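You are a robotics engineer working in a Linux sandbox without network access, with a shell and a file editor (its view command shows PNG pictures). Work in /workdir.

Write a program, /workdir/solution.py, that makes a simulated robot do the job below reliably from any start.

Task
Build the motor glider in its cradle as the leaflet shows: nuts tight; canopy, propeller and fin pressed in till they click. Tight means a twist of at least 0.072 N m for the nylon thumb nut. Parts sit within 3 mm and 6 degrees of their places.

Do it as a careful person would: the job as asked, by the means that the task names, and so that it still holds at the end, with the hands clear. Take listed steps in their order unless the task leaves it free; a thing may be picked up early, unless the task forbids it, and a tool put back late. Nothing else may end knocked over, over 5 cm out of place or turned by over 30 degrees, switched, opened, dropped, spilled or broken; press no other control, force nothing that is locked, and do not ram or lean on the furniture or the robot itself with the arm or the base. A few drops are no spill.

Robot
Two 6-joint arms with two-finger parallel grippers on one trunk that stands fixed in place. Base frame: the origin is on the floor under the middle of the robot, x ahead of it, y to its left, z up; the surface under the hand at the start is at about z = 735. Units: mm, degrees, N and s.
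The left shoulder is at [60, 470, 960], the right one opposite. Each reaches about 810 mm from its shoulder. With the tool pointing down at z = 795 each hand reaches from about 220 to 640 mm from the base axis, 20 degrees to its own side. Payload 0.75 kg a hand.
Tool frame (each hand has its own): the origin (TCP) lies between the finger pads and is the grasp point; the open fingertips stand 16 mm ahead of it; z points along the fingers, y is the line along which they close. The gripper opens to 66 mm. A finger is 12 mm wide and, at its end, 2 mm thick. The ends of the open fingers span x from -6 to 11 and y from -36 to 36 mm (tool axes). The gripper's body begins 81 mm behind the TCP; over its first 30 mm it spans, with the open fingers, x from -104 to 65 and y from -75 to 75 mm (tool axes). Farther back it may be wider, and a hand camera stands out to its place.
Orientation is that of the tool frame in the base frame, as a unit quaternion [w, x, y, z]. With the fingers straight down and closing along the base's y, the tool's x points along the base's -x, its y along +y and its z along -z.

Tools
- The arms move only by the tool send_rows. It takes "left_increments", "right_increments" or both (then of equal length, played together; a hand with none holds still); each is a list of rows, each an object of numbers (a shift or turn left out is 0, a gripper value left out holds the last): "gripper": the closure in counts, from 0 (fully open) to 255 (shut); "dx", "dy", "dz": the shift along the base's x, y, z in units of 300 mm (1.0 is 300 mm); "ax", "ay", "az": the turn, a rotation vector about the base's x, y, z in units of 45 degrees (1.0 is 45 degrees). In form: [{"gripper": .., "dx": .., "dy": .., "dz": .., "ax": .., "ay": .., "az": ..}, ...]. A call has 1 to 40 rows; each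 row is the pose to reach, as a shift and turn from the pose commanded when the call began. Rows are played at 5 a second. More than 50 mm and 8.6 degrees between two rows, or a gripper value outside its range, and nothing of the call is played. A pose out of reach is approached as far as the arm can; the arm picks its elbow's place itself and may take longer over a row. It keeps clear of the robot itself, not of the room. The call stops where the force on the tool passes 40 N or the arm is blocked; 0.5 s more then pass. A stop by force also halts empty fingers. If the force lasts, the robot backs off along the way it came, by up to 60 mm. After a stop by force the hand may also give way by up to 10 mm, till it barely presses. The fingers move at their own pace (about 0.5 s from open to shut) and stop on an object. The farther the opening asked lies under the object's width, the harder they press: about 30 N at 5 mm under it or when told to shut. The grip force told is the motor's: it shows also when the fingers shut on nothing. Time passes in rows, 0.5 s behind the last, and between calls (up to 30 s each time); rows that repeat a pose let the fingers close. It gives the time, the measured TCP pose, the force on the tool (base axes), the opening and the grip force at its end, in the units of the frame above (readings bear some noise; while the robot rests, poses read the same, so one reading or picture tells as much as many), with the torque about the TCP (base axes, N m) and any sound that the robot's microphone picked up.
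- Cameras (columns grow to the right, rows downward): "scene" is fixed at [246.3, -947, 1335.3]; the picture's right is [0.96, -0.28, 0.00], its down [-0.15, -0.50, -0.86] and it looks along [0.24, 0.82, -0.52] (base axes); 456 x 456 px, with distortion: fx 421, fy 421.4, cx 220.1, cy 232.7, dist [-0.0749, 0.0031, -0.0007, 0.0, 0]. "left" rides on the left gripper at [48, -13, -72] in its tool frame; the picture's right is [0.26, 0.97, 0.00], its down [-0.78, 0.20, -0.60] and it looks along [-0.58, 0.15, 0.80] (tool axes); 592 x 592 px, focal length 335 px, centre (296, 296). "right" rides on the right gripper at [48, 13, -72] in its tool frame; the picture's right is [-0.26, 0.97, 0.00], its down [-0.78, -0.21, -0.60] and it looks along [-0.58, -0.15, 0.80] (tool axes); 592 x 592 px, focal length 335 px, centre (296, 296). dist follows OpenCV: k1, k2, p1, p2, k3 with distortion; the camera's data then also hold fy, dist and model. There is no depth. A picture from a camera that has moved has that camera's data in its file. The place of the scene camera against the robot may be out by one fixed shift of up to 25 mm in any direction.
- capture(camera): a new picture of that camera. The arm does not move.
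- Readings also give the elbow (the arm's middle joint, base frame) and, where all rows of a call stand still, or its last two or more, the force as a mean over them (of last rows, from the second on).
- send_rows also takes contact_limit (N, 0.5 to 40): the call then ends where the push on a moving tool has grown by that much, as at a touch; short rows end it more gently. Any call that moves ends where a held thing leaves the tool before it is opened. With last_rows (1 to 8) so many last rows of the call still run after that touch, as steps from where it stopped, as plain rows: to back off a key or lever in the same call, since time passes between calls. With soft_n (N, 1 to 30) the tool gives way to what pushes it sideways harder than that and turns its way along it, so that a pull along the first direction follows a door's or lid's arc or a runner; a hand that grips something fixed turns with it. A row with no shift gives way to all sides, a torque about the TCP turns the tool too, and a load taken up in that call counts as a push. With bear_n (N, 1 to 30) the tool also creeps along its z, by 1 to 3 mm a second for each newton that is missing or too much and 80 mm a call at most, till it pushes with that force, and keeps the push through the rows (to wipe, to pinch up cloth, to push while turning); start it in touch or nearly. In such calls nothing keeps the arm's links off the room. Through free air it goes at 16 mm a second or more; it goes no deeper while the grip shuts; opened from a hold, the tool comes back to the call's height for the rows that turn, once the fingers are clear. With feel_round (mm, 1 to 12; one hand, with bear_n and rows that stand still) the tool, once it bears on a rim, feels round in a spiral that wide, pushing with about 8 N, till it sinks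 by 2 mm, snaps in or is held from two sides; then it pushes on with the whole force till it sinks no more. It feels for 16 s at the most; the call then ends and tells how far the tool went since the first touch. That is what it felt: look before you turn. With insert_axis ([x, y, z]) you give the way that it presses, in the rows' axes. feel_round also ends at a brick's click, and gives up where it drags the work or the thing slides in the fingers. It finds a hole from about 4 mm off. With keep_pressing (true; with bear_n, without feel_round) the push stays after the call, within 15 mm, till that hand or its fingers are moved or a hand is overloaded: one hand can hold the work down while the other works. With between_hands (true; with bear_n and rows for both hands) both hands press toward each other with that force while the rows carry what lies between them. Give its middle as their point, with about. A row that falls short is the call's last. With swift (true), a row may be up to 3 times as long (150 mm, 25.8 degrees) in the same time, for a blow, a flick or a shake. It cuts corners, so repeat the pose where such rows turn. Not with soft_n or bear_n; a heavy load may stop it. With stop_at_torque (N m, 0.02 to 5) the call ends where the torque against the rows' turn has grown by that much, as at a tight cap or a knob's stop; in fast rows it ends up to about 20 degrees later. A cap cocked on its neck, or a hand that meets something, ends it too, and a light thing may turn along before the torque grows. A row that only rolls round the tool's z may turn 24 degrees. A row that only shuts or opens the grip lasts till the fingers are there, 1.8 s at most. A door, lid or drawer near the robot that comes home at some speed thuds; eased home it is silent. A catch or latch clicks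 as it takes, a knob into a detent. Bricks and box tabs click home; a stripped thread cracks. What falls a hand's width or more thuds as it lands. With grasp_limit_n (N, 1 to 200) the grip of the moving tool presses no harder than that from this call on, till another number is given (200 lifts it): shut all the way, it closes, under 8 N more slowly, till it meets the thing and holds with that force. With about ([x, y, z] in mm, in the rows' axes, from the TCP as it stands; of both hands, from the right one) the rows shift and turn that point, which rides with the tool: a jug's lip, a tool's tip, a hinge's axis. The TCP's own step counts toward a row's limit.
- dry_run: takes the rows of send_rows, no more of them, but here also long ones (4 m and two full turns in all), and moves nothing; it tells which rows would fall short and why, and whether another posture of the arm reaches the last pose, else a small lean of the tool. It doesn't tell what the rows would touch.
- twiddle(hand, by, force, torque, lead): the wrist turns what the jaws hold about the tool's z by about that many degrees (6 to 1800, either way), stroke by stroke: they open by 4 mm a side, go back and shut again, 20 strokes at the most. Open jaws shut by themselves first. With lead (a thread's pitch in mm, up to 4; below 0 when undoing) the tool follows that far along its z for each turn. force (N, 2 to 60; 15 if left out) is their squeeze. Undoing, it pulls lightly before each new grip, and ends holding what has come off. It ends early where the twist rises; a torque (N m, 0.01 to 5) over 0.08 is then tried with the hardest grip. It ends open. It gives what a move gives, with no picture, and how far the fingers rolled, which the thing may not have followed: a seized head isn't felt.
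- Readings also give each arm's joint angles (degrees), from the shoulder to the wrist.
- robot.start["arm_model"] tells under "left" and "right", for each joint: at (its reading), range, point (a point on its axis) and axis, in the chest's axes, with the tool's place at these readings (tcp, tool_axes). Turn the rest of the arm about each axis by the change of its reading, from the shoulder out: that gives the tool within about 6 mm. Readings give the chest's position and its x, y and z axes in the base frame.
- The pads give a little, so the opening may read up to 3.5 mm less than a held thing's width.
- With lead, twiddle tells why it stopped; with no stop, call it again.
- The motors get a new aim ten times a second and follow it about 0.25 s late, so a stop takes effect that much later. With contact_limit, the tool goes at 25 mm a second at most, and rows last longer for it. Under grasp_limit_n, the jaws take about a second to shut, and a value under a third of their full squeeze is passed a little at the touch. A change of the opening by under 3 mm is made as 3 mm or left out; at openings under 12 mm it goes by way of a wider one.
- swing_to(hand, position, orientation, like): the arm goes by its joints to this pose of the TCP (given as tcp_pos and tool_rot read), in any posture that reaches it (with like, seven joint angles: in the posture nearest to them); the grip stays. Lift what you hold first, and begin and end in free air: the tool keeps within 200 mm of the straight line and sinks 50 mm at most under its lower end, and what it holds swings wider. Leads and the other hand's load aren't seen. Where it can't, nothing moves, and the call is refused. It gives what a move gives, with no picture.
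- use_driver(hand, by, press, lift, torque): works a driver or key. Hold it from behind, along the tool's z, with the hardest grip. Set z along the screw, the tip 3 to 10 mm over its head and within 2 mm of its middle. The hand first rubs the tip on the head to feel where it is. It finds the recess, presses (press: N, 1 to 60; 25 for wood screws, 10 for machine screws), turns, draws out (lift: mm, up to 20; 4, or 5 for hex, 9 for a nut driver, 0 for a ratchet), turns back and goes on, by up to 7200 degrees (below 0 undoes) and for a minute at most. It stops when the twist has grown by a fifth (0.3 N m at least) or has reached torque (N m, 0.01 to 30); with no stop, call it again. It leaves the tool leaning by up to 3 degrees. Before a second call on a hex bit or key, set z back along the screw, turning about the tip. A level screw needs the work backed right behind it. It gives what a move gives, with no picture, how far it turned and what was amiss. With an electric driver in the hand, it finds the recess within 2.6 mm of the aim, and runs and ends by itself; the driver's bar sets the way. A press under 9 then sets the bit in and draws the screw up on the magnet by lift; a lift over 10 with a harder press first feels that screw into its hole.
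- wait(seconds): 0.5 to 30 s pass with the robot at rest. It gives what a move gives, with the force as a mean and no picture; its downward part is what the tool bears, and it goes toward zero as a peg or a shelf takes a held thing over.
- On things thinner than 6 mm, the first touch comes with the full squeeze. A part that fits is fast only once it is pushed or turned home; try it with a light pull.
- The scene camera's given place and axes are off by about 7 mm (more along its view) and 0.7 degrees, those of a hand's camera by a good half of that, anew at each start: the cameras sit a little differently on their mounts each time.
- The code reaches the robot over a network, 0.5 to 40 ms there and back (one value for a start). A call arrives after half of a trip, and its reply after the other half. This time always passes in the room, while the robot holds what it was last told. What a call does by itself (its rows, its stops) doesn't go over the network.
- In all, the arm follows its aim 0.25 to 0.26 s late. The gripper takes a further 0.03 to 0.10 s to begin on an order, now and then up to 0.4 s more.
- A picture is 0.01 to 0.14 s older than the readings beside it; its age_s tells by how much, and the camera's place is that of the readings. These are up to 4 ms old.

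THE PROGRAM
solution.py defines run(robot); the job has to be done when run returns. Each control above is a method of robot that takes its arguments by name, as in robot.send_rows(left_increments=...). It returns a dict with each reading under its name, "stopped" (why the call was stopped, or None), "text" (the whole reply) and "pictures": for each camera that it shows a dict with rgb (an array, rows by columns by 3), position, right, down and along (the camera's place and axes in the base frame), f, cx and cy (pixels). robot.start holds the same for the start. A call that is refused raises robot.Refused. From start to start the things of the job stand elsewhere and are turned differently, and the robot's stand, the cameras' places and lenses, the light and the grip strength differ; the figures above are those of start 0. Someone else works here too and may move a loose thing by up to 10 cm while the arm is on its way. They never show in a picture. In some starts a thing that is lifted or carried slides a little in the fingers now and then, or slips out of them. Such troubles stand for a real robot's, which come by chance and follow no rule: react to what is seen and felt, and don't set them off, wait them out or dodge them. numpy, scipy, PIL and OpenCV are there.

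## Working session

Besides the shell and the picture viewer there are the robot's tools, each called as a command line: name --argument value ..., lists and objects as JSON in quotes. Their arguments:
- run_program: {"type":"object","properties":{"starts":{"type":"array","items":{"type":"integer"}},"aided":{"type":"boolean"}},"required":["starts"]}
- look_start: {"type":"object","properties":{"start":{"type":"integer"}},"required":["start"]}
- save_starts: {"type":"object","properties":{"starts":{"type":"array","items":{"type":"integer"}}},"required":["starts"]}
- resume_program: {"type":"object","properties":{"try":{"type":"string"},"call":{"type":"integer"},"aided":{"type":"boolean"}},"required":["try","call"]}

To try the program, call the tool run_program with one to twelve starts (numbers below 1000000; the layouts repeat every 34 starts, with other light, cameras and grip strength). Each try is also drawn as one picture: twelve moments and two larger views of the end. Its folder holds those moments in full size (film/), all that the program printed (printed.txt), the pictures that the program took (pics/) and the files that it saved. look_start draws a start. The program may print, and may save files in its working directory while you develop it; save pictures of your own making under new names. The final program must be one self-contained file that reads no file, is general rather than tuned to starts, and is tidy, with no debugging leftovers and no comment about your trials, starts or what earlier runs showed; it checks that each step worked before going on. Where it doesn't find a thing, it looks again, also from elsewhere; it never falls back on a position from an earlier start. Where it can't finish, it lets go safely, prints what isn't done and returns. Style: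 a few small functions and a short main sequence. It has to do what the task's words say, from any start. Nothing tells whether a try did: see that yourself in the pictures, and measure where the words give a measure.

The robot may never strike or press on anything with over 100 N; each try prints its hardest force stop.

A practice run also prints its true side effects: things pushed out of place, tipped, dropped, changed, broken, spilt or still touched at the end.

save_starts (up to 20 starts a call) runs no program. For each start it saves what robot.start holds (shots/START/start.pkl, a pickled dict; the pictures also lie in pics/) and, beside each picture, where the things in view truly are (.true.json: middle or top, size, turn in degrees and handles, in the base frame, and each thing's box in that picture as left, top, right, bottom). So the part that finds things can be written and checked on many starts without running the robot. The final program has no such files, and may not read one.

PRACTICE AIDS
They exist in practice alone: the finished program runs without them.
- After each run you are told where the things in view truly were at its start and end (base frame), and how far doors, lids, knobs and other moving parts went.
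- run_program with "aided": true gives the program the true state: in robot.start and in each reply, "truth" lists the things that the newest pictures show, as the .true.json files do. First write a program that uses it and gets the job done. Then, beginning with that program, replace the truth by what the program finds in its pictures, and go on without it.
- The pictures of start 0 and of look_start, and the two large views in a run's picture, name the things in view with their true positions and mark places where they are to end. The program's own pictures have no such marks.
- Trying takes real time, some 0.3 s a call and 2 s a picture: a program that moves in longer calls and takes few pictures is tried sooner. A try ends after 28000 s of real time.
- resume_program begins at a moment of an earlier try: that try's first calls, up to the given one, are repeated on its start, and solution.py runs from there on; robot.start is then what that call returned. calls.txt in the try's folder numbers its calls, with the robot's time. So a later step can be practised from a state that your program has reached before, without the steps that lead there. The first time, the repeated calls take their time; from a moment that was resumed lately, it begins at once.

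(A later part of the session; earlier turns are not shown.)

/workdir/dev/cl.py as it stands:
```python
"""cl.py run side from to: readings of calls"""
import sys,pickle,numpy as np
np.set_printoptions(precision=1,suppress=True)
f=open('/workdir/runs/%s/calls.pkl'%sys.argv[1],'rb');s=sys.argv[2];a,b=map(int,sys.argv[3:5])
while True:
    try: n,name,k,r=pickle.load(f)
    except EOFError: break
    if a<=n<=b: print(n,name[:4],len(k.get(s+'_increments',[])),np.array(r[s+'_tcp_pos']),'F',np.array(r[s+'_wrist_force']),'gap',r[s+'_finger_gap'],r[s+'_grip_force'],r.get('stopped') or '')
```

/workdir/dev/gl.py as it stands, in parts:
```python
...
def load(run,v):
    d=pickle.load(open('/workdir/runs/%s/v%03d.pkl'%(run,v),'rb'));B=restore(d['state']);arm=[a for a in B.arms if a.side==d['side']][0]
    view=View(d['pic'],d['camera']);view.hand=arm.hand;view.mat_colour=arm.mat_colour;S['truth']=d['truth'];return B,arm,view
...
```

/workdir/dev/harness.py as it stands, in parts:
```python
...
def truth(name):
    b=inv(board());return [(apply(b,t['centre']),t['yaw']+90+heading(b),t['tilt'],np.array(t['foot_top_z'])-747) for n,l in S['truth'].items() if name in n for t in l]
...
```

```bash
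cd /workdir; cat dev/sv.py dev/ev.py dev/t4.py dev/gl.py; cat runs/052_start243/printed.txt | tail -20; ls runs/052_start243 | grep -v '^v' | head -50
```

```text
"""sv.py run v1 v2 ...: draws logged views with the model edges (state of the next view's dump if it exists)"""
from dv import *
from harness import restore
from h_job import *
def rd(r): return sorted(glob.glob(f'/workdir/runs/{r}*'))[0]
def load(r,i):
    d=pickle.load(open(rd(r)+'/v%03d.pkl'%i,'rb'));B=restore(d['state']);arm=B.arms[d['side']=='right'];return B,arm,View(d['pic'],d['camera']),d
if __name__=='__main__':
    ims=[];A=sys.argv[2:];size=int(A.pop(0)[1:]) if A[0][0]=='s' else 592
    for a in A:
        i,*f=a.split(':');B,arm,v,d=load(sys.argv[1],int(i));items=[(FUSELAGE,FUSELAGE_HOME if 'h' in f else B.fuselage),arm.hand]+[((squashed(arm),arm.tool@arm.hold) if p is arm.load else (p.shape,p.frame)) for p in B.parts if p.frame is not None]
        box=None
        for z in f:
            if z.isdigit(): w=int(z);c=v.project(apply(arm.tool,PINCH+(0,0,8)));x0,y0=np.clip(c-w/2,0,592-w).astype(int);box=(x0,y0,w,w)
        ims.append(lab(draw(v,[] if 'n' in f else items,box=box or (0,0,592,592),size=size,gam=.8),a))
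    n=min(len(ims),max(1,1500//size));ims+=[0*ims[0]]*(-len(ims)%n)
    cv2.imwrite('/workdir/pics/m.png',np.vstack([np.hstack(ims[i:i+n]) for i in range(0,len(ims),n)]))
"""ev.py RUN_start name: events with the truth of that part"""
from gl import *
run,name=sys.argv[1:3];on=False
for l in open('/workdir/runs/%s/log.txt'%run):
    w=l.split()
    if w[3]=='PLAN': on=w[4]==name
    if w[3] in('PLAN','TROUBLE','INJECT','hunted','spotted','tamp','seated','gripped') and (name in l or on and w[3] in('TROUBLE','tamp','gripped')):
        try: S['truth']=pickle.load(open('/workdir/runs/%s/%s.pkl'%(run,'v%03d'%int(w[2][1:])),'rb'))['truth']
        except Exception: pass
        T=['%s y%d t%d %s'%(t[0].round().astype(int),t[1],t[2],t[3].astype(int)) for t in truth('glider '+name if name=='propeller' else name)] if w[3] in('PLAN','TROUBLE','seated') else []
        print(w[0],' '.join(w[2:])[:95].replace('install ',''),'|',*T)
import glob,re,numpy as np
for d in sorted(sum([glob.glob('/workdir/runs/%s*'%r) for r in ('046','048','051','052')],[])):
    G=[];N=[];S=[];since=0
    for l in open(d+'/log.txt'):
        w=l.split()
        if w[3]=='stroke' or w[3]=='squares' : since=0
        if w[3]=='glider':
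            p=[tuple(map(int,x)) for x in re.findall(r'\((\d+), (\d+)\)',l)];a,e=max(p)
            if e>60 and a<.3*e: G.append('%s:%d/%d'%(w[2],a,e))
        if w[3]=='look' and w[5]=='new':
            since+=1;x=np.array(re.search(r'\[(.*?)\]',l)[1].split(),float)
            if since>1 and np.hypot(*x[:2])>5.5 and int(w[2][1:])>7: N.append('%s:%.0f'%(w[2],np.hypot(*x[:2])))
        if w[3]=='lift' and not l.split('[')[1].startswith('0. 0. 0.'): S.append(w[2]+l[l.index('['):l.index(']')+1])
    if G or N or S: print(d[-3:],'G',len(G),*G[:3],'| N',len(N),*N[:5],'| S',*S[:4])
import sys,time;from harness import *
from i_main import *
a_geom.HOOKS[:]=[]
def load(run,v):
    d=pickle.load(open('/workdir/runs/%s/v%03d.pkl'%(run,v),'rb'));B=restore(d['state']);arm=[a for a in B.arms if a.side==d['side']][0]
    view=View(d['pic'],d['camera']);view.hand=arm.hand;view.mat_colour=arm.mat_colour;S['truth']=d['truth'];return B,arm,view
if __name__=='__main__':
  for v in map(int,sys.argv[2:]):
    B,arm,view=load(sys.argv[1],v);others=[t for t in screens(B,arm) if t[0] is not B.glider];point=seat_at(B,arm.load,10)[:3,3] if arm.load else apply(arm.tool,PINCH)
    print(v,arm.side,B.fuselage[:3,3],truth('fusel')[0][0]);t=time.time()
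    for y in range(0,33,4):
        f=view.fit(B.glider,moved(FUSELAGE_HOME,y*Y),spread(.7,2,2,.5,.7,.2),others,(10,5,3,2),point);print('  ',y,f[2:],between(FUSELAGE_HOME,f[0],point)[:3],end='')
    print('\n',time.time()-t)
install: the battery was missed
install: the receiver does not sit right
install: the nut is not seen in its seat
STOPPED ['nut']
cpu 129 real 2997 sim 1701
calls.pkl
calls.txt
cp_done0.pkl
cp_done1.pkl
cp_done2.pkl
cp_done3.pkl
cp_done4.pkl
cp_done5.pkl
cp_done6.pkl
cp_done7.pkl
cp_done8.pkl
cp_done9.pkl
cp_found.pkl
cp_on10.pkl
cp_on9.pkl
cp_over0.pkl
cp_over1.pkl
cp_over10.pkl
cp_over2.pkl
cp_over3.pkl
cp_over4.pkl
cp_over5.pkl
cp_over6.pkl
cp_over7.pkl
cp_over8.pkl
cp_over9.pkl
cp_pulled.pkl
film
film.png
log.txt
pics
printed.txt
solution.py
```

```bash
cd /workdir/dev; python sv.py 052_start243 s500 113 116 117 118 119 121; W=150 ./seg 052_start243 504 657 hunt | head -60
```

```text
506 v129 spotted nut 1.35 [ 66.44 -43.47 7.68] [ 0.96 -0.28 -0. ]
506 v129 PLAN nut right 23 False 30.20 19.11 [-116.69 -264.24 7.67]
508 v130 measure nut [(40, 46), (40, 46)] [-0.18 -0.35 0.59 -0.51 0.57 1.34]
511 v131 measure nut [(46, 53), (46, 53)] [-0.12 -0.35 0.42 -0.34 -0.13 -0.43]
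512 v131 arrived [-1.39 -1.11 -1.94 -0.2 0.52 -0.05] [-3.9 -3.1 1.4]
513 v131 arrived [-0.64 -0.11 -0.66 -0.12 0.04 -0.02] [-2.2 -1.9 0.3]
515 v131 gripped 13.80 32.80 15.50 [ 0.62 -0. 0.16] [-3.7 -2.1 1.1]
516 v132 load nut [(34, 42), (36, 43)] [ 0.75 0.57 0.45 -0. -0.22 -0.11]
516 v132 lift [0. 0. 0.] 22
519 v133 load nut [(40, 42)] [ 0.03 -0.02 0.1 -0. -0.17 -0.01]
526 v133 PLAN nut right 68 True 55.01 35.07 [15.12 7.91 89.12]
528 v134 measure nut [(56, 61)] [ 2.33 0.14 -0.15 -1.74 -0.12 -0.55]
531 v135 measure nut [(53, 60)] [ 0.01 -0.64 0.13 -0.52 -0.05 -1.36]
532 v135 arrived [-1.27 0.58 -0.67 0.05 0.1 0.19] [-1.2 1.1 0.5]
534 v135 gripped 14.40 32.60 15.50 [-1.19 0.25 -0.27] [-0.6 0.6 1.3]
535 v136 load nut [(30, 40), (32, 40)] [-1.46 0.08 -0.13 -0.1 -0.24 -0.56]
535 v136 lift [0. 0. 0.] 22
539 v137 load nut [(33, 40), (33, 42)] [ 0.33 0.1 -0.09 0.03 -0.51 -0.01]
539 v137 glider [(262, 313), (264, 314)] [ 1.57 2.88 -0.37 -0.02 0.07 0.65]
539 v137 offset 37.86 [-5.56 -2.12 0. ] [-1.67 -1.55 -1.24]
542 v138 load nut [(33, 40), (33, 44)] [ 0.11 0.06 -0.21 0.03 -0.41 -0. ]
542 v138 glider [(203, 285)] [-0.29 2.85 -0.2 -0.03 -1.08 -0.03]
542 v138 offset 16.07 [2.73 0.67 0. ] [-0.18 0.91 0.69]
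542 v138 CHECKPOINT over10 542
543 v138 peck 3.97 [1.52 0.26 0. ] [0.3 0.2 1.3]
544 v138 peck 5.33 [0.52 1.37 0. ] [ 0.2 -1.5 4.1]
545 v138 peck 4.48 [-0.05 0.21 0. ] [-1.4 -1.3 2.9]
546 v139 load nut [(32, 40), (31, 45)] [ 0.09 0.04 -0.17 0.03 -0.19 0. ]
546 v139 glider [(201, 252), (199, 250)] [-0.01 1.99 -1.2 -0.48 0.06 -0.03]
546 v139 offset 8.11 [-0.34 1.12 0. ] [-0.01 -0.93 0.45]
549 v140 load nut [(33, 41), (34, 44)] [ 0.02 0.03 -0.05 0.03 -0.07 0. ]
549 v140 glider [(256, 309)] [ 0.78 1.13 -0.3 -0.01 0.06 0.61]
549 v140 offset 32.05 [-0.16 -1.57 0. ] [-1.03 0.44 -0.54]
552 v141 load nut [(34, 42), (33, 45)] [ 0.02 0.02 -0.01 0.02 -0.01 0. ]
552 v141 glider [(213, 271)] [ 0.87 1.21 -0.31 -0.02 0.06 0.6 ]
552 v141 offset 14.83 [-0.51 -0.08 0. ] [0.05 0.02 0.08]
552 v141 CHECKPOINT over10 552
553 v141 peck 3.97 [ 1.18 -0.07 0. ] [-1.1 -0.4 2.7]
554 v141 peck 5.78 [0.05 0.45 0. ] [-0.9 -2.4 5.1]
555 v141 peck 5.80 [-0.29 -0.63 0. ] [-2.5 -2.5 5.6]
556 v142 load nut [(33, 42), (33, 45)] [ 0.02 -0.02 -0.11 0.01 0.22 -0. ]
556 v142 glider [(200, 248)] [ 0.91 0.83 -1.08 -0.05 0.65 -0.11]
556 v142 offset 9.06 [-0.65 -0.14 0. ] [ 0.06 -0.07 0.58]
559 v143 load nut [(33, 42), (34, 45)] [ 0. 0.06 0.04 0.02 -0.23 0. ]
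559 v143 glider [(252, 316)] [ 0.98 0.15 -0.43 -0.03 -0.01 0.76]
559 v143 offset 34.89 [0.86 0.81 0. ] [-0.29 0.64 -1.09]
562 v144 load nut [(32, 42), (34, 45)] [-0.01 -0.02 -0.02 0.01 0.05 0. ]
562 v144 glider [(190, 261)] [-0.6 -0.01 -0.06 -0.01 -1.07 0.07]
562 v144 offset 12.13 [0.67 0.12 0. ] [-0.3 1.5 1.06]
562 v144 CHECKPOINT over10 562
563 v144 peck 0.52 [1.17 0.11 0. ] [-0.3 -1. 1.5]
564 v145 load nut [(32, 42), (32, 45)] [ 0.05 0.01 -0.07 0.01 0.15 0. ]
564 v145 glider [(195, 239)] [-0.29 1.24 -0.82 -0.44 -0.71 0.15]
564 v145 offset 4.08 [ 1.3 -0.94 0. ] [ 0.79 -0.73 -0.34]
567 v146 glider [(343, 402)] [-0.09 0.24 0.31 -0.04 -1.01 0.19]
567 v146 seated nut (54, 56) (54, 56) [ 0.71 0.16 -0.09 0.11 -0.08 -0. ]
567 v146 CHECKPOINT on10 567
570 v147 glider [(138, 181)] [-0. 0.49 0.04 -0.01 0.17 0.6 ]
570 v147 seated nut (54, 54) (62, 62) [ 0.29 0.11 0.06 -0.09 -0.13 -0.03]
574 v147 arrived [ 0.67 -0.3 0.1 0.38 -0.04 -0.07] [1. 0.2 0.5]
```

View /workdir/pics/m.png

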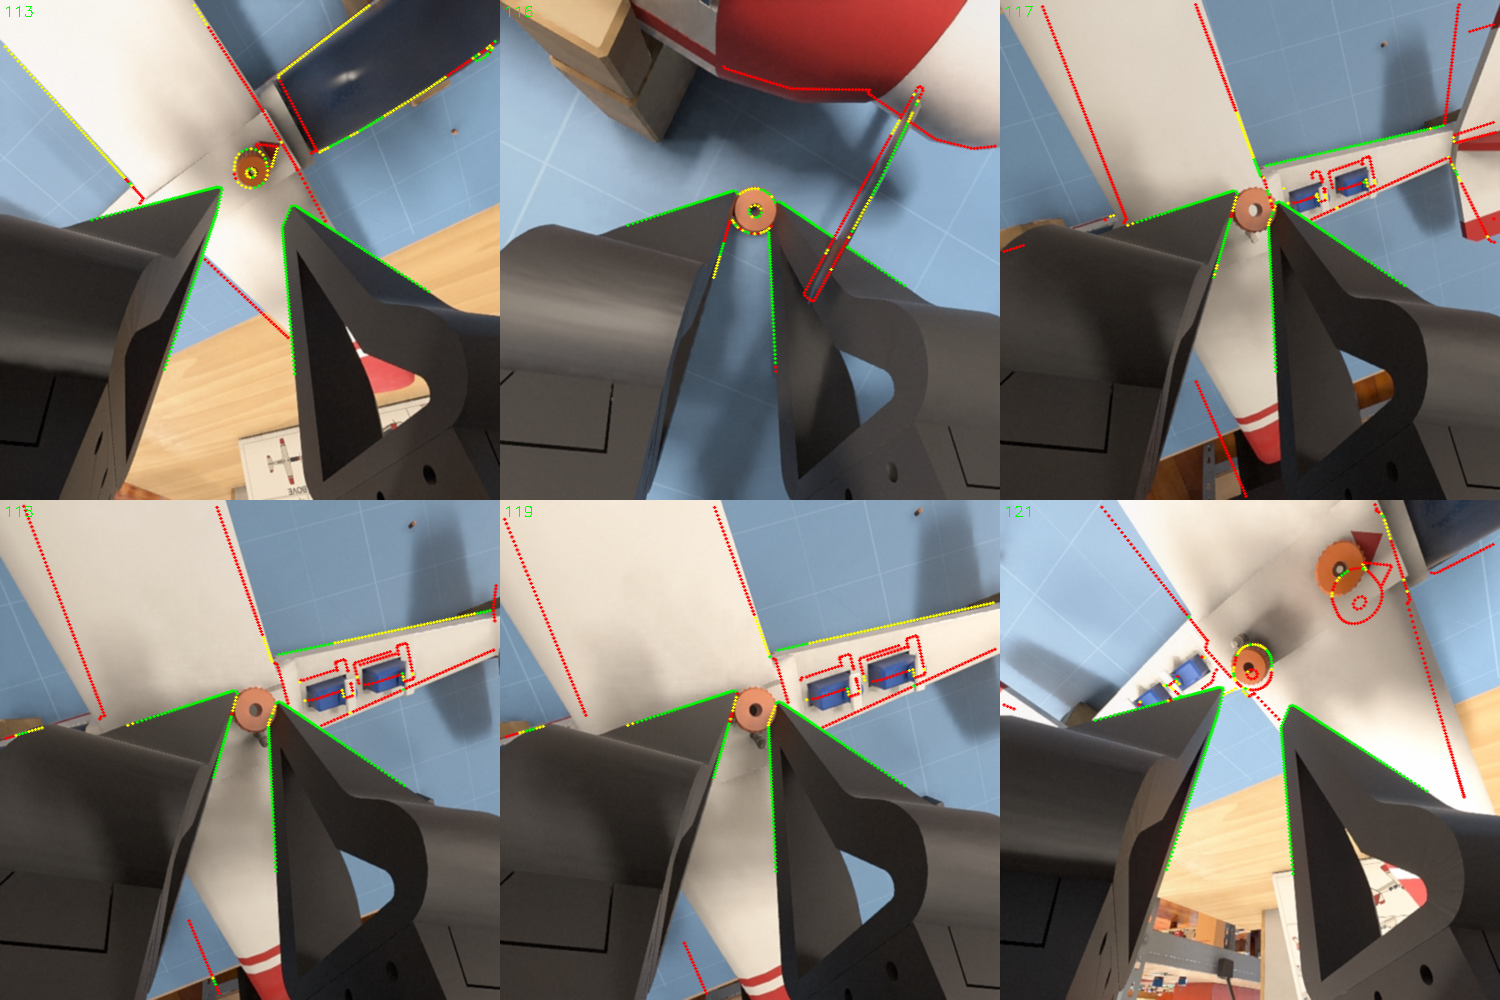

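```bash
cd /workdir/dev; cat > t10.py <<'E'
from gl import *
for spec in sys.argv[1:]:
    run,a,b=spec.split(':')
    for v in range(int(a),int(b)+1):
        d=pickle.load(open('/workdir/runs/%s/v%03d.pkl'%(run,v),'rb'));S['truth']=d['truth']
        print(run[-3:],v,d['n'],*['%s %s y%.1f t%.1f %s'%(n[:4],t[0].round(1),t[1],t[2],t[3].round().astype(int)) for n in('fuselage','wing') for t in truth(n)[:1]])
E
python t10.py 052_start243:112:124; python cl.py 052_start243 left 445 466; python t4.py
```

```text
243 112 430 fuse [14.9 -3.5 68. ] y0.0 t0.0 [ 36 100] wing [15.  28.5 90. ] y1.0 t0.0 [ 80 100]
243 113 445 fuse [14.9 -2.5 68. ] y0.0 t0.0 [ 36 100] wing [15.  29.5 90. ] y1.0 t0.0 [ 80 100]
243 114 447 fuse [14.9 -2.5 68. ] y0.0 t0.0 [ 36 100] wing [15.  29.5 90. ] y1.0 t0.0 [ 80 100]
243 115 451 fuse [14.9 -2.5 68. ] y0.0 t0.0 [ 36 100] wing [15.  29.5 90. ] y1.0 t0.0 [ 80 100]
243 116 458 fuse [14.9 -2.5 68. ] y0.0 t0.0 [ 36 100] wing [15.  29.5 90. ] y1.0 t0.0 [ 80 100]
243 117 464 fuse [ 9.9 -4.3 70. ] y0.0 t18.0 [ 33 108] wing [ 4.  28.9 91. ] y2.0 t18.0 [  8 174]
243 118 467 fuse [ 9.9 -4.3 70. ] y0.0 t18.0 [ 33 108] wing [ 4.  28.9 91. ] y2.0 t18.0 [  8 174]
243 119 469 fuse [10.9 -4.4 70. ] y0.0 t17.0 [ 33 107] wing [ 4.  28.9 91. ] y1.0 t17.0 [ 13 169]
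243 120 472 fuse [10.9 -4.4 70. ] y0.0 t17.0 [ 33 107] wing [ 5.  28.8 91. ] y2.0 t17.0 [ 15 167]
243 121 475 fuse [10.9 -4.4 70. ] y0.0 t17.0 [ 33 107] wing [ 5.  28.8 91. ] y2.0 t17.0 [ 15 167]
243 122 486 fuse [16.  -1.6 68. ] y0.0 t0.0 [ 36 100] wing [15.1 32.5 90. ] y1.0 t0.0 [ 80 100]
243 123 489 fuse [16.  -1.6 68. ] y0.0 t0.0 [ 36 100] wing [15.1 32.5 90. ] y1.0 t0.0 [ 80 100]
243 124 491 fuse [16.  -1.6 68. ] y0.0 t0.0 [ 36 100] wing [15.1 32.5 90. ] y1.0 t0.0 [ 80 100]
446 send 13 [489.2 183.3 870.3] F [-3.8  2.8  0.6] gap 38.1 0.0 
448 send 14 [482.3 178.9 851. ] F [ 0.4 -0.3  1. ] gap 38.1 0.1 
449 send 16 [476.2 176.7 842.9] F [-0.7  1.5  1.1] gap 38.1 0.1 
450 send 16 [480.2 178.2 843.7] F [ 1.2 -0.3  0.6] gap 38.1 0.1 
452 send 22 [474.4 180.2 765.8] F [-2.8  1.8  0.3] gap 38.1 0.0 
453 send 30 [481.1 175.9 769.2] F [-3.   1.5  1.8] gap 38.1 0.1 
454 send 30 [481.  176.9 772.5] F [-0.5 -0.1  1.1] gap 38.1 0.1 
455 send 29 [478.8 176.8 768.5] F [0.  1.  1.5] gap 38.1 0.1 
456 send 1 [478.7 176.8 768.2] F [-0.1  0.7  0.2] gap 14.1 33.1 
457 send 2 [478.6 176.8 768. ] F [ 0.5 -0.5  3.4] gap 14.1 33.7 
459 send 3 [477.8 177.4 768.3] F [ 2.4 -0.3 -0.5] gap 14.1 33.0 
460 send 4 [490.2 165.4 773.5] F [-4.4  2.3  0.3] gap 14.1 33.6 
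461 send 9 [490.1 165.4 823.4] F [ 5.5 -2.8 -1.6] gap 14.1 33.0 
462 send 28 [470.5  49.9 891.5] F [ 3.1 -2.3 -0.2] gap 14.1 33.2 
463 send 16 [428.9  -7.1 906.2] F [0.8 0.1 0. ] gap 14.1 33.1 
465 send 12 [424.5  -7.3 878.6] F [0.  0.6 1.1] gap 14.1 33.3 
466 send 13 [424.9  -7.1 873. ] F [-1.1  1.5  0.5] gap 14.1 32.6 
173 G 3 v133:2/70 v134:8/91 v135:2/114 | N 189 v133:18 v134:16 v136:23 v138:19 v139:23 | S
176 G 0 | N 1 v101:6 | S
178 G 1 v73:3/74 | N 4 v72:7 v85:8 v95:8 v153:6 | S
179 G 1 v111:24/185 | N 0 | S
180 G 1 v70:1/62 | N 0 | S
182 G 9 v63:9/195 v68:11/61 v69:22/130 | N 29 v61:9 v63:16 v64:16 v66:8 v67:9 | S
190 G 0 | N 1 v124:9 | S
191 G 8 v110:13/346 v111:7/282 v112:11/272 | N 1 v83:9 | S v126[18. 0. 0.]
192 G 2 v133:1/99 v134:8/199 | N 0 | S
196 G 0 | N 1 v82:8 | S
198 G 18 v127:53/182 v132:29/334 v133:57/316 | N 0 | S v54[6. 0. 0.]
204 G 0 | N 1 v91:6 | S
205 G 0 | N 0 | S v153[ 0. -6. 0.]
207 G 52 v82:4/127 v88:13/124 v94:6/124 | N 0 | S v51[0. 6. 0.]
208 G 1 v190:1/242 | N 0 | S
209 G 3 v126:45/327 v127:6/298 v128:17/281 | N 0 | S
212 G 21 v159:12/185 v160:5/127 v161:1/83 | N 0 | S v56[-12. 0. 0.]
213 G 12 v99:41/339 v100:53/330 v101:37/282 | N 1 v154:12 | S
215 G 52 v159:0/70 v162:30/145 v163:12/96 | N 0 | S
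243 G 3 v117:86/411 v118:84/324 v121:56/202 | N 0 | S v116[ 12. -12. 0.]
247 G 9 v81:9/346 v82:3/339 v83:12/336 | N 91 v80:26 v81:14 v82:9 v83:7 v85:23 | S
260 G 0 | N 10 v10:9 v11:7 v16:11 v17:13 v18:19 | S
266 G 0 | N 0 | S v58[0. 6. 0.]
```

```bash
cd /workdir/dev; cat > t11.py <<'E'
# prints changes of the fuselage's true pose
from gl import *
import glob
for d0 in sorted(sum([glob.glob('/workdir/runs/%s*'%r) for r in sys.argv[1:]],[])):
    run=d0.split('/')[-1];last=None;out=[]
    L=[l.split() for l in open(d0+'/log.txt')]
    for f in sorted(glob.glob(d0+'/v???.pkl')):
        d=pickle.load(open(f,'rb'));S['truth']=d['truth']
        try: t=truth('fuselage')[0]
        except Exception: continue
        s=np.r_[t[0]-(15,-4,68),t[1],t[2]]
        if last is not None and (np.abs(s-last)>(3,5,2.5,3,3)).any():
            ctx=[' '.join(w[3:5]) for w in L if w[0].isdigit() and int(w[0])<=d['n'] and w[3] in('PLAN',)][-1:]
            ev=[w[3] for w in L if w[0].isdigit() and int(w[0])<=d['n'] and w[3] in('PLAN','lift','peck','push','tamp','twist','strokes','gripped','arrived','poise','offset','stroke')][-2:]
            out.append('  %s n%d %s %s %s'%(f[-8:-4],d['n'],s.round().astype(int),*ctx or [''],'/'.join(ev)))
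            last=s
        if last is None: last=s
    if out: print(run);print('\n'.join(out[:7]))
E
python t11.py 046 048 051 052
```

```text
  File "/workdir/dev/t11.py", line 15
    out.append('  %s n%d %s %s %s'%(f[-8:-4],d['n'],s.round().astype(int),*ctx or [''],'/'.join(ev)))
                                                                               ^^
SyntaxError: invalid syntax
```

```bash
cd /workdir/dev; sed -i "s/\*ctx or \[''\]/(ctx or [''])[0]/" t11.py; python t11.py 046 048 051 052
```

```text
046_start171
  v096 n338 [ 1 25  0  0  0] PLAN tailplane gripped/PLAN
  v125 n462 [ 0 19  0 -1  0] PLAN tailplane arrived/gripped
  v134 n496 [ 0 17 -3 -1  0] PLAN fin peck/offset
  v136 n502 [ 1 15  0  0  0] PLAN fin peck/offset
  v142 n527 [ 1  9 -1  0  0] PLAN wing peck/offset
  v155 n592 [0 0 0 0 0] PLAN nut twist/strokes
  v156 n607 [ 0 22  0 -1  0] PLAN nut twist/strokes
046_start172
  v035 n94 [ 0  9 -1  0  0] PLAN receiver peck/offset
046_start173
  v132 n404 [ 11 -16  69  -3  24] PLAN canopy gripped/offset
  v133 n409 [ 14 -10  54  -4  19] PLAN canopy offset/offset
  v134 n411 [14 -7 45 -4 18] PLAN canopy peck/offset
  v135 n416 [16 -6 32 -4 13] PLAN canopy offset/push
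  v136 n418 [-68  -6 -35   5  47] PLAN canopy offset/push
046_start174
  v067 n174 [-1  6  0  0  0] PLAN receiver peck/offset
  v109 n345 [0 0 0 0 0] PLAN tailplane push/PLAN
046_start176
  v050 n153 [1 9 0 0 0] PLAN servo gripped/offset
  v084 n297 [0 0 0 1 0] PLAN tailplane push/PLAN
  v105 n375 [ 1  0 -3  1  0] PLAN wing peck/offset
  v106 n377 [ 1  1 -1  0  5] PLAN wing peck/offset
  v107 n382 [-1  2  0  0  0] PLAN wing offset/push
046_start178
  v073 n232 [-22   4  32  -7  19] PLAN servo gripped/offset
  v074 n236 [0 9 0 0 0] PLAN servo offset/offset
  v090 n306 [-1 -1  0  0  0] PLAN tailplane push/PLAN
  v115 n404 [2 0 1 0 6] PLAN nut peck/offset
  v116 n409 [-1 -1  0  0  0] PLAN nut offset/push
  v129 n446 [1 0 1 0 7] PLAN nut offset/push
  v133 n461 [-1  0  0  0  0] PLAN nut gripped/offset
046_start179
  v009 n25 [ 4  0  2  0 13]  arrived/stroke
  v026 n67 [ 0  0 -1  0  0] PLAN battery peck/offset
046_start181
  v036 n100 [ 0  8 -1  0  0] PLAN receiver peck/offset
  v066 n215 [ 1 -1  0  0  0] PLAN tailplane push/PLAN
  v107 n404 [0 6 0 0 0] PLAN nut twist/strokes
  v109 n423 [-1 17  0  0  0] PLAN nut strokes/strokes
  v110 n435 [0 8 0 0 0] PLAN nut strokes/twist
046_start182
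  v058 n193 [ 0  6 -1  0  0] PLAN receiver peck/offset
  v061 n206 [ 0 17 -6  0  2] PLAN receiver peck/offset
  v062 n208 [ 2 21  1  0  2] PLAN receiver peck/offset
  v063 n213 [  0 109   1   3  10] PLAN receiver peck/offset
  v064 n217 [  0 120  12  -2  15] PLAN receiver peck/offset
  v069 n239 [  0 122  -1  -2   1] PLAN receiver offset/offset
  v070 n243 [  2 126  -6  -2   3] PLAN receiver peck/offset
048_start190
  v121 n424 [ 0  0 -3  1  0] PLAN fin peck/offset
  v123 n433 [0 1 0 1 0] PLAN wing push/PLAN
048_start191
  v087 n294 [-2  1  0  0 11] PLAN wing peck/offset
  v088 n298 [ 1 -1  0  0  0] PLAN wing peck/offset
  v106 n385 [ 2 -1  1  0  8] PLAN nut strokes/PLAN
  v110 n399 [-21  -1  36 -20   2] PLAN nut lift/offset
  v111 n402 [-18   1  19 -19   2] PLAN nut offset/offset
  v112 n406 [-15   5  19 -17   5] PLAN nut peck/offset
  v114 n414 [-20   2  19 -19   4] PLAN nut peck/offset
048_start192
  v116 n313 [-5  4  2  1 57] PLAN receiver arrived/gripped
  v123 n338 [-6  5  2  3 53] PLAN battery arrived/PLAN
  v125 n345 [-6  6  3  1 48] PLAN battery gripped/lift
  v127 n353 [-6  7  2  0 37] PLAN battery offset/offset
  v128 n355 [1 6 0 0 1] PLAN battery peck/offset
  v133 n375 [46 86 73 59 15] PLAN receiver arrived/gripped
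  v134 n377 [11 57 74  0 16] PLAN receiver arrived/gripped
048_start193
  v028 n71 [ 1 11 -1  0  0] PLAN receiver peck/offset
  v033 n89 [ 1 25 -1  0  0] PLAN receiver peck/offset
  v041 n122 [ 0 31 -1  0  0] PLAN receiver peck/offset
  v051 n158 [ 1 42 -3  0  1] PLAN receiver peck/offset
  v103 n362 [-1 36  0 -1  0] PLAN propeller peck/offset
  v106 n369 [-1 29  0 -1  0] PLAN propeller peck/offset
  v108 n374 [ 0 23  0  0  0] PLAN propeller peck/offset
048_start196
  v057 n178 [-4  9  2  0 17] PLAN nut arrived/PLAN
  v066 n218 [-3  9  1  0 13] PLAN propeller offset/offset
  v067 n220 [1 0 0 1 0] PLAN propeller peck/offset
  v117 n470 [ 1 21  0  0  0] PLAN nut twist/strokes
048_start197
  v091 n272 [0 7 0 1 0] PLAN nut push/PLAN
  v106 n346 [-1  0  0  0  0] PLAN tailplane push/PLAN
048_start198
  v115 n435 [ 1 11  0  0  0] PLAN nut strokes/strokes
  v116 n449 [0 5 0 0 0] PLAN nut strokes/twist
  v123 n498 [ 0 -1  0  0  0] PLAN nut arrived/twist
  v125 n510 [-1 18  0  0  0] PLAN nut twist/strokes
  v131 n542 [ 1 23  0  0  0] PLAN nut gripped/lift
  v132 n545 [ 3 18 39  2  3] PLAN nut lift/offset
  v133 n548 [ 4 20 18  2  2] PLAN nut offset/offset
048_start204
  v036 n97 [ 1 11 -1  0  0] PLAN receiver peck/offset
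  v067 n209 [0 5 0 0 0] PLAN canopy push/push
  v089 n297 [ 1  1 -3  1  0] PLAN fin peck/offset
  v090 n303 [1 1 0 1 0] PLAN wing push/PLAN
  v095 n317 [ 1  1 -3  1  0] PLAN wing peck/offset
  v097 n325 [1 0 0 0 0] PLAN nut push/PLAN
051_start205
  v057 n164 [0 7 0 0 0] PLAN receiver peck/offset
  v091 n299 [1 1 0 1 0] PLAN tailplane push/PLAN
051_start207
  v082 n283 [ 0  2 20  0  7] PLAN tailplane lift/offset
  v083 n286 [  0 -41   6   0   2] PLAN tailplane offset/offset
  v084 n294 [  1 -49   6   1   2] PLAN tailplane poise/poise
  v088 n308 [ 0  3 22  1  8] PLAN tailplane lift/offset
  v089 n311 [  0 -41   6   0   2] PLAN tailplane offset/offset
  v090 n322 [  1 -50   6   1   3] PLAN tailplane poise/poise
  v094 n337 [-1  3 23  0  8] PLAN tailplane lift/offset
051_start208
  v058 n177 [0 6 0 0 0] PLAN receiver lift/offset
  v061 n185 [ 0 17  0  0  0] PLAN receiver peck/offset
  v068 n208 [ 1 24  0  0  0] PLAN receiver push/offset
  v079 n248 [ 0 29  0  0  0] PLAN receiver lift/offset
  v114 n388 [ 1 -1  0  1  0] PLAN propeller push/push
  v183 n676 [0 5 0 0 1] PLAN nut peck/offset
  v190 n740 [ 3 -1  1  0 11] PLAN nut twist/twist
051_start209
  v123 n461 [-1  5 17  0  5] PLAN fin offset/offset
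  v124 n464 [ 0 11  2  0  3] PLAN fin offset/offset
  v125 n468 [ 0 21  0  0  3] PLAN fin peck/offset
  v126 n471 [-3 26 19  0  4] PLAN fin offset/offset
  v127 n475 [-14  34  19   3   8] PLAN fin offset/offset
  v128 n477 [-3 35 16  0 10] PLAN fin peck/offset
  v129 n483 [ 0 38 -1  0  0] PLAN wing push/PLAN
051_start211
  v232 n688 [0 7 0 0 0] PLAN nut peck/offset
051_start212
  v063 n224 [ 0  8 -1  0  0] PLAN servo peck/offset
  v096 n357 [0 0 0 0 0] PLAN propeller push/push
  v141 n534 [ 0 13  0  0  0] PLAN nut gripped/PLAN
  v150 n581 [-1  0  0  0  0] PLAN nut twist/strokes
  v159 n642 [-12  51  48 -17   7] PLAN nut lift/offset
  v160 n645 [-15  10  19 -16   2] PLAN nut offset/offset
  v161 n649 [-12   8  18  -7   9] PLAN nut peck/offset
051_start213
  v122 n437 [-3  0  1  0 14] PLAN wing peck/offset
  v125 n447 [-2  0 -1  0 10] PLAN wing peck/offset
  v126 n450 [-1  0  1  0  5] PLAN wing peck/offset
  v127 n453 [ 1 -1  0  0  0] PLAN wing offset/offset
051_start215
  v035 n98 [ 0  6 -1  0  0] PLAN receiver peck/offset
  v158 n399 [ 0  4  1 -1  4] PLAN canopy gripped/lift
  v159 n402 [-27  42 102  -1   7] PLAN canopy lift/offset
  v160 n405 [ 1 46 74  0  7] PLAN canopy offset/offset
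  v161 n407 [ 1 46 59  0  7] PLAN canopy peck/offset
  v162 n414 [-1 53 -1 -1  1] PLAN canopy push/push
  v175 n466 [-18  27  31  -8  13] PLAN propeller offset/offset
052_start243
  v117 n464 [-5  0  2  0 18] PLAN nut lift/offset
  v122 n486 [1 2 0 0 0] PLAN nut strokes/strokes
```

```bash
cd /workdir/dev; W=130 ./seg 048_start191 370 400 'measure|load'; echo; W=130 ./seg 048_start198 500 546 'measure|load'; echo;  W=130 ./seg 051_start212 560 643 'measure|load|hunt'
```

```text
371 v105 arrived [-0.89 -0.11 0.67 -0.16 0.02 0.08] [ 0.3 -0.1 0.3]
372 v105 strokes 15.20 12.80 [14.22 54.49 91.33] [1.5 1.4 2.1]
373 v105 strokes 14.50 8.80 [15.3 54.42 91.43] [1.5 0.3 4.9]
374 v105 strokes 14.50 9.40 [15.22 55.15 92.12] [0.2 2.7 6.6]
375 v105 strokes 14.50 9.00 [15.27 54.63 91.93] [-1. 2.1 0.7]
376 v105 strokes 14.50 9.00 [15.67 54.5 92.46] [1. 1.7 7.4]
377 v105 strokes 14.50 9.30 [15.58 54.71 91.96] [0.6 1.2 4.8]
378 v105 strokes 14.50 8.50 [15.57 54.73 92.44] [0.4 1.1 4.5]
379 v105 strokes 14.50 8.60 [15.35 54.66 92.43] [0.8 0.9 2. ]
380 v105 strokes 14.50 8.60 [15.15 54.76 92.03] [0.6 0.9 6.1]
381 v105 !! stopped in row 40 (left hand): the held thing left the tool {}
381 v105 strokes 13.50 0.10 [20.43 61.6 91.77] [ 0.3 0.2 -0.7]
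385 v106 glider [(68, 206), (80, 200)] [ 1.91 -2.62 0.14 0.01 -0.73 -0.07]
385 v106 seated nut (0, 41) (41, 44) [ 4.9 0.71 3.19 -1.93 3.24 0.15]
385 v106 TROUBLE install the nut is not on its stud
385 v106 PLAN nut left 51 True 7.98 10.15 [14.68 49.25 89.03]
392 v108 arrived [-0.05 1.35 -1.15 -0.12 0.2 0.11] [-0.1 0.6 0.7]
393 v108 arrived [ 0.65 -1.39 0.65 -0.12 0.21 0.09] [ 0.8 -1.3 0.9]
395 v108 gripped 14.20 32.80 15.50 [ 1.11 -0.63 -1. ] [ 1.1 -0.5 5.2]
396 v108 look l no grid
396 v109 lift [0. 0. 0.] 24
399 v110 glider [(12, 351), (13, 346)] [ 0.36 -0.93 -0.02 0. -0.03 -0.01]
399 v110 offset 31.94 [-2.92 -2.89 0. ] [-0.24 0.84 -0.4 ]

500 v124 glider [(136, 217)] [-0.84 -2.5 -0.17 0.01 -0.35 -0.12]
500 v124 seated nut (58, 60) (59, 60) [ 0.32 1.53 0.34 0.17 -0.05 0.03]
503 v124 arrived [-0.04 -0.49 1.38 0.08 0.19 0. ] [-0.3 1.2 1.8]
505 v124 !! stopped in row 4 (right hand): the held thing left the tool {}
505 v124 twist stopped in row 4 (right hand): the held thing left the tool -4.82 0.02 8.30 0.00
506 v124 strokes 13.40 0.10 [11.69 -0.39 96.67] [-2.3 -3.6 -0.8]
510 v125 glider [(90, 225), (189, 245)] [-1.77 16.3 0.5 0.66 -1.31 0.6 ]
510 v125 seated nut (35, 36) (35, 36) [ 0.61 0.96 0.4 0.7 0.21 -0.83]
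513 v125 arrived [ 0.43 -0.02 0.94 0.29 -0.14 0.2 ] [0.9 0.4 0.3]
514 v125 !! stopped in row 30 (right hand): the held thing left the tool {}
514 v125 strokes 12.50 1.70 [13.78 17.6 92.04] [0.8 0.8 1.8]
518 v126 glider [(159, 231), (160, 231)] [ 0.22 19.98 0.12 -0.02 0.02 0.32]
518 v126 seated nut (61, 62) (61, 62) [-0.13 1.74 0.38 0.5 -0.03 0.19]
521 v126 arrived [ 0.24 -0.56 -0.94 0.16 0.01 -0.06] [-0.8 0.2 0.7]
523 v126 !! stopped in row 4 (right hand): the torque grew by the amount asked {}
523 v126 twist stopped in row 4 (right hand): the torque grew by the amount asked -8.27 -0.09 14.10 18.10
528 v127 glider [(53, 182)] [ 0.42 20.23 0.05 -0.01 0.25 0.27]
528 v127 seated nut (8, 52) (55, 55) [-0.39 3.25 0.75 -0.77 -1.32 1.28]
528 v127 TROUBLE install the nut is not on its stud
532 v128 glider [(125, 350), (138, 361)] [ 0.34 22.97 0.05 -0.02 0.17 0.23]
532 v128 seated nut (7, 38) (35, 38) [-0.07 2.68 0.35 -0.83 0.58 0.36]
532 v128 PLAN nut left 53 True 4.73 4.98 [15.07 69.98 89.11]
539 v130 arrived [-0.12 1.09 0.14 0.35 0. -0.2 ] [-0.5 0.4 0.8]
541 v130 gripped 14.70 33.30 15.50 [-0.45 0.31 -0.52] [-0.2 0.3 5.6]
542 v131 lift [0. 0. 0.] 24
545 v132 glider [(21, 357), (29, 334)] [ 0.27 25.8 0.07 -0.02 -0.28 0.02]
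545 v132 offset 35.33 [-0.6 -2.45 0. ] [-0.04 -1.22 -0.34]

560 v148 strokes 15.40 10.50 [14.39 63.23 92.12] [-0.2 0.3 0.6]
561 v148 strokes 14.40 6.20 [14.58 65.56 90.91] [-0.3 0.8 -0.1]
562 v148 !! stopped in row 22 (left hand): the held thing left the tool {}
562 v148 strokes 13.00 25.10 [ 8.38 61.88 90.34] [-1.1 1. 0.9]
567 v149 glider [(77, 77)] [ 0.23 12.1 0.08 -0.01 0.08 -0.16]
567 v149 seated nut (4, 58) (56, 56) [ 0.33 -3.95 1.41 -0.45 -0.12 -0.42]
571 v149 arrived [-0.13 -0.31 0.51 -0.13 -0.15 0.02] [ 0.7 -0.3 0. ]
571 v149 straddle left 0.20 [1.41 4.01 0.47] [14.91 12.09 0.09]
572 v149 strokes 15.10 10.20 [15.18 60.29 92.85] [0.3 0.6 1.3]
573 v149 strokes 14.60 8.50 [15.41 60.81 90.55] [ 1.8 -0.6 -0.5]
575 v149 twist {'stop_at_torque': 0.09} False 19.76 0.04 14.20 26.10
576 v149 !! stopped in row 8 (left hand): the held thing left the tool {}
576 v149 strokes 13.20 24.00 [13.54 59.24 91.54] [-0.1 -0.3 -0.1]
581 v150 glider [(59, 74)] [-0.19 11.95 -0.04 -0.01 -0.1 0.14]
581 v150 seated nut (0, 58) (10, 58) [-0.73 -2.71 0.9 -1.24 0.28 -0.38]
583 v151 glider [(21, 96), (76, 111)] [-2.04 -1. 2.15 -0.03 -0.28 -0.19]
583 v151 seated nut (11, 38) (38, 38) [ 1.08 1.72 -0.24 -0.63 -0.28 0.47]
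587 v151 arrived [ 0.73 -0.52 -0.39 0.11 -0.15 -0. ] [-0.3 -0.3 0.6]
587 v151 straddle left 0.19 [-0.15 2.05 0.69] [13.24 -1.05 2.18]
589 v151 twist {'stop_at_torque': 0.09} False 20.07 0.03 14.60 26.10
590 v151 strokes 15.10 10.20 [14.64 53.1 91.07] [0.6 0.8 0.3]
592 v151 twist {'stop_at_torque': 0.09} False 20.12 0.01 14.90 26.00
593 v151 strokes 14.60 5.40 [14.19 54.26 91.22] [-0.2 1.8 2.1]
595 v151 twist {'stop_at_torque': 0.09} False 19.70 0.01 13.90 26.00
596 v151 !! stopped in row 40 (left hand): the held thing left the tool {}
596 v151 strokes 13.00 26.50 [16.37 59.09 90.04] [-0.4 0.1 0.4]
601 v152 glider [(21, 58), (57, 74)] [-1.29 2.47 0.18 0.09 -0.5 -1.95]
601 v152 seated nut (57, 58) (58, 58) [ 1.55 -0.39 0.27 -0.21 -0.19 -0.17]
605 v152 arrived [ 0.17 0.01 0.51 -0.15 0.22 0.11] [ 0.5 -1.2 1. ]
605 v152 straddle left 0.27 [0.27 1.61 0.28] [12.84 2.6 0.11]
607 v152 !! stopped in row 3 (left hand): the torque grew by the amount asked {}
607 v152 twist {'stop_at_torque': 0.09} True -15.74 -0.11 14.20 19.80
612 v153 glider [(59, 70)] [-0.19 2.84 -0.05 0.01 0.03 -0.02]
612 v153 seated nut (58, 58) (58, 58) [ 0.4 -1.55 0.14 -0.03 -0.26 0.03]
616 v153 arrived [ 0.3 -0.25 -0.07 -0.08 0.09 0.03] [-0.3 0. 1.2]
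616 v153 straddle left 0.12 [0.14 1.6 0.26] [14.76 2.85 -0.05]
618 v153 !! stopped in row 3 (left hand): the torque grew by the amount asked {}
618 v153 twist {'stop_at_torque': 0.14} True -12.85 -0.07 14.40 19.80
620 v153 !! stopped in row 4 (left hand): the torque grew by the amount asked {}
620 v153 twist {'stop_at_torque': 0.14} True -13.01 -0.02 14.40 18.40
622 v153 twist {} False 19.59 0.06 14.60 21.30
626 v154 glider [(34, 67), (68, 68)] [ 0.14 9.08 -1.97 0.02 -0.82 -1.36]
626 v154 seated nut (7, 58) (53, 53) [ 0.25 -8.05 1.19 -1.88 0.69 1.37]
628 v155 glider [(52, 71), (74, 74)] [-0.06 7.35 -1.21 0.08 -1.01 -1.2 ]
628 v155 seated nut (1, 58) (52, 52) [ 0.55 -6.51 0.23 -1.78 1.03 1.72]
628 v155 TROUBLE install the nut is not on its stud
630 v155 PLAN nut left 54 True 1.69 1.02 [15. 57.36 87.79]
636 v157 arrived [ 0.68 -0.01 -0.54 -0.1 -0.03 0.22] [ 0.8 -0.3 0.5]
638 v157 gripped 14.90 26.10 15.50 [-0.54 0.21 -0.74] [ 1.4 -0.2 5.3]
639 v158 lift [0. 0. 0.] 24
642 v159 glider [(12, 185)] [-1.01 7.53 0.07 0.01 0.63 0.15]
642 v159 offset 46.00 [ 1.03 41.21 0. ] [-0.71 -1.17 0.25]
```

```bash
cd /workdir/dev; for r in 052_start243 052_start266; do python ev.py $r receiver; a=$(grep -m1 'PLAN receiver' ../runs/$r/log.txt | cut -d' ' -f1); b=$(grep -m1 'CHECKPOINT done1' ../runs/$r/log.txt | cut -d' ' -f1); W=130 ./seg $r $a $b 'measure|hunt|arrived|label' | head -48; done
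```

```text
42 v17 spotted receiver 1.36 [194.52 377.43 9.96] [-0. 0. 1.] |
107 v34 PLAN receiver left 22 True 0.04 0.36 [15.42 95.43 53.95] | [194 377  10] y-13 t0 [ 0 20]
117 v36 gripped 12.80 33.20 14 [2.36 0.69 1.78] [0.6 0.1 3.5] |
132 v41 seated receiver (24, 30) (49, 62) [ 1.06 -0.43 8.89 -2.64 3.15 -0.32] | [15 95 64] y180 t0 [54 74]
132 v41 TROUBLE the receiver does not sit right | [15 95 64] y180 t0 [54 74]
146 v46 hunted receiver 0.83 [15.16 95.73 64.17] [0.06 0.04 1. ] |
107 v34 glider [(190, 195)] [ 0.26 -0.57 -0.04 -0.01 -0.36 0.15]
107 v34 seated battery (82, 83) (84, 85) [ 0.15 -0.5 -0.03 0.09 0.14 0.24]
107 v34 CHECKPOINT done0 107
107 v34 PLAN receiver left 22 True 0.04 0.36 [15.42 95.43 53.95]
117 v36 gripped 12.80 33.20 14 [2.36 0.69 1.78] [0.6 0.1 3.5]
118 v37 load receiver [(29, 39), (29, 42)] [-0.37 0.03 -0.16 -0.27 -0.02 -0.43]
118 v37 lift [0. 0. 0.] 25
122 v38 load receiver [(27, 39), (26, 41)] [-0.01 0.04 0.21 -0.15 0.01 0.02]
122 v38 glider [(93, 95)] [ 0.35 -0.25 0.15 -0. 0.11 0.05]
122 v38 offset 41.75 [1.01 1.43 0. ] [ 1.97 -1.21 -0.07]
125 v39 load receiver [(19, 39), (33, 52)] [-0.04 -0.04 0.16 0.04 -0.28 0. ]
125 v39 glider [(95, 97)] [ 0.34 -0.34 0.07 -0.01 0.13 0.08]
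125 v39 offset 18.12 [-0.51 1.14 0. ] [ 0.02 -0.15 -0.1 ]
125 v39 CHECKPOINT over1 125
126 v39 peck 0.15 [-0.37 0.71 0. ] [-0.3 0.3 0.4]
127 v40 load receiver [(14, 18), (29, 53)] [ 0.24 0.01 0.14 -0.01 0.16 0.01]
127 v40 glider [(81, 88)] [ 0.08 -0.22 0.02 -0.16 0.03 0.1 ]
127 v40 offset 3.37 [-0.29 0.28 0. ] [ 0.26 0.47 -0.06]
128 v40 push 2 -0.73 [ 0.04 -0.39 0. ] [ 0.5 -0.7 3.6]
132 v41 glider [(149, 161)] [ 0.16 -0.27 0.16 -0.01 0.34 0.11]
132 v41 seated receiver (24, 30) (49, 62) [ 1.06 -0.43 8.89 -2.64 3.15 -0.32]
132 v41 TROUBLE install the receiver does not sit right
146 v46 hunted receiver 0.83 [15.16 95.73 64.17] [0.06 0.04 1. ]
146 v46 CHECKPOINT done1 146
146 v46 PLAN servo right 61 True 4.98 4.66 [ 15.36 -39.27 54.19]
51 v20 spotted receiver 1.55 [ 70.67 315.01 9.97] [-0. 0. 1.] |
80 v30 PLAN receiver left 22 True 0.03 0.23 [14.76 95.62 54.2 ] | [ 71 315  10] y-7 t0 [ 0 20]
88 v32 gripped 12.80 27.30 14 [-0.26 -0.83 -1.33] [-2. 1. 1.6] |
102 v37 seated receiver (22, 29) (47, 58) [ 1.34 -1.42 12.58 -3.22 4.66 0.33] | [14 96 64] y0 t0 [54 74]
102 v37 TROUBLE the receiver does not sit right | [14 96 64] y0 t0 [54 74]
114 v41 hunted receiver 0.70 [14.32 96.05 64.1 ] [0.01 0.01 1. ] |
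80 v30 glider [(178, 183)] [-0.26 -0.37 0.19 -0.01 0.23 0.08]
80 v30 seated battery (42, 42) (43, 43) [-0.43 -0.2 -0.07 -0.23 -0.43 0.1 ]
80 v30 CHECKPOINT done0 80
80 v30 PLAN receiver left 22 True 0.03 0.23 [14.76 95.62 54.2 ]
88 v32 gripped 12.80 27.30 14 [-0.26 -0.83 -1.33] [-2. 1. 1.6]
89 v33 load receiver [(33, 41), (34, 40)] [0.15 0.01 0.17 0.11 0.08 0.32]
89 v33 lift [0. 0. 0.] 25
92 v34 load receiver [(28, 41), (29, 42)] [-0.05 0.03 0.16 0.02 -0.16 0.02]
92 v34 glider [(87, 87)] [-0.24 -0.15 0.17 -0. 0.25 0.07]
92 v34 offset 43.62 [3.5 0.43 0. ] [ 0.72 -0.69 -0.61]
95 v35 load receiver [(24, 41), (33, 55)] [-0.19 -0.15 0.35 0.05 -0.44 -0.01]
95 v35 glider [(75, 76)] [-0.2 -0.14 0.18 -0. 0.26 0.1 ]
95 v35 offset 16.92 [ 1.1 -0.76 0. ] [-0.01 -0.38 0.14]
95 v35 CHECKPOINT over1 95
96 v35 peck 1.45 [ 0.88 -0.53 0. ] [ 0.9 -0.6 0.4]
97 v36 load receiver [(16, 19), (17, 32)] [ 0.04 -0.17 0.46 0.01 -0.15 -0.02]
97 v36 glider [(63, 65)] [-0.12 -0.49 0.28 -0.05 0.05 0.09]
97 v36 offset 4.29 [ 0.86 -0.19 0. ] [0.47 0.07 0.11]
98 v36 push 2 -1.89 [-0.33 0.91 0. ] [ 0.2 -0.6 2.6]
102 v37 glider [(101, 118)] [-0.69 0.05 0.1 -0.02 0.28 0.05]
102 v37 seated receiver (22, 29) (47, 58) [ 1.34 -1.42 12.58 -3.22 4.66 0.33]
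102 v37 TROUBLE install the receiver does not sit right
114 v41 hunted receiver 0.70 [14.32 96.05 64.1 ] [0.01 0.01 1. ]
114 v41 CHECKPOINT done1 114
114 v41 PLAN servo right 61 True 5.02 4.72 [ 14.39 -38.95 54.15]
```

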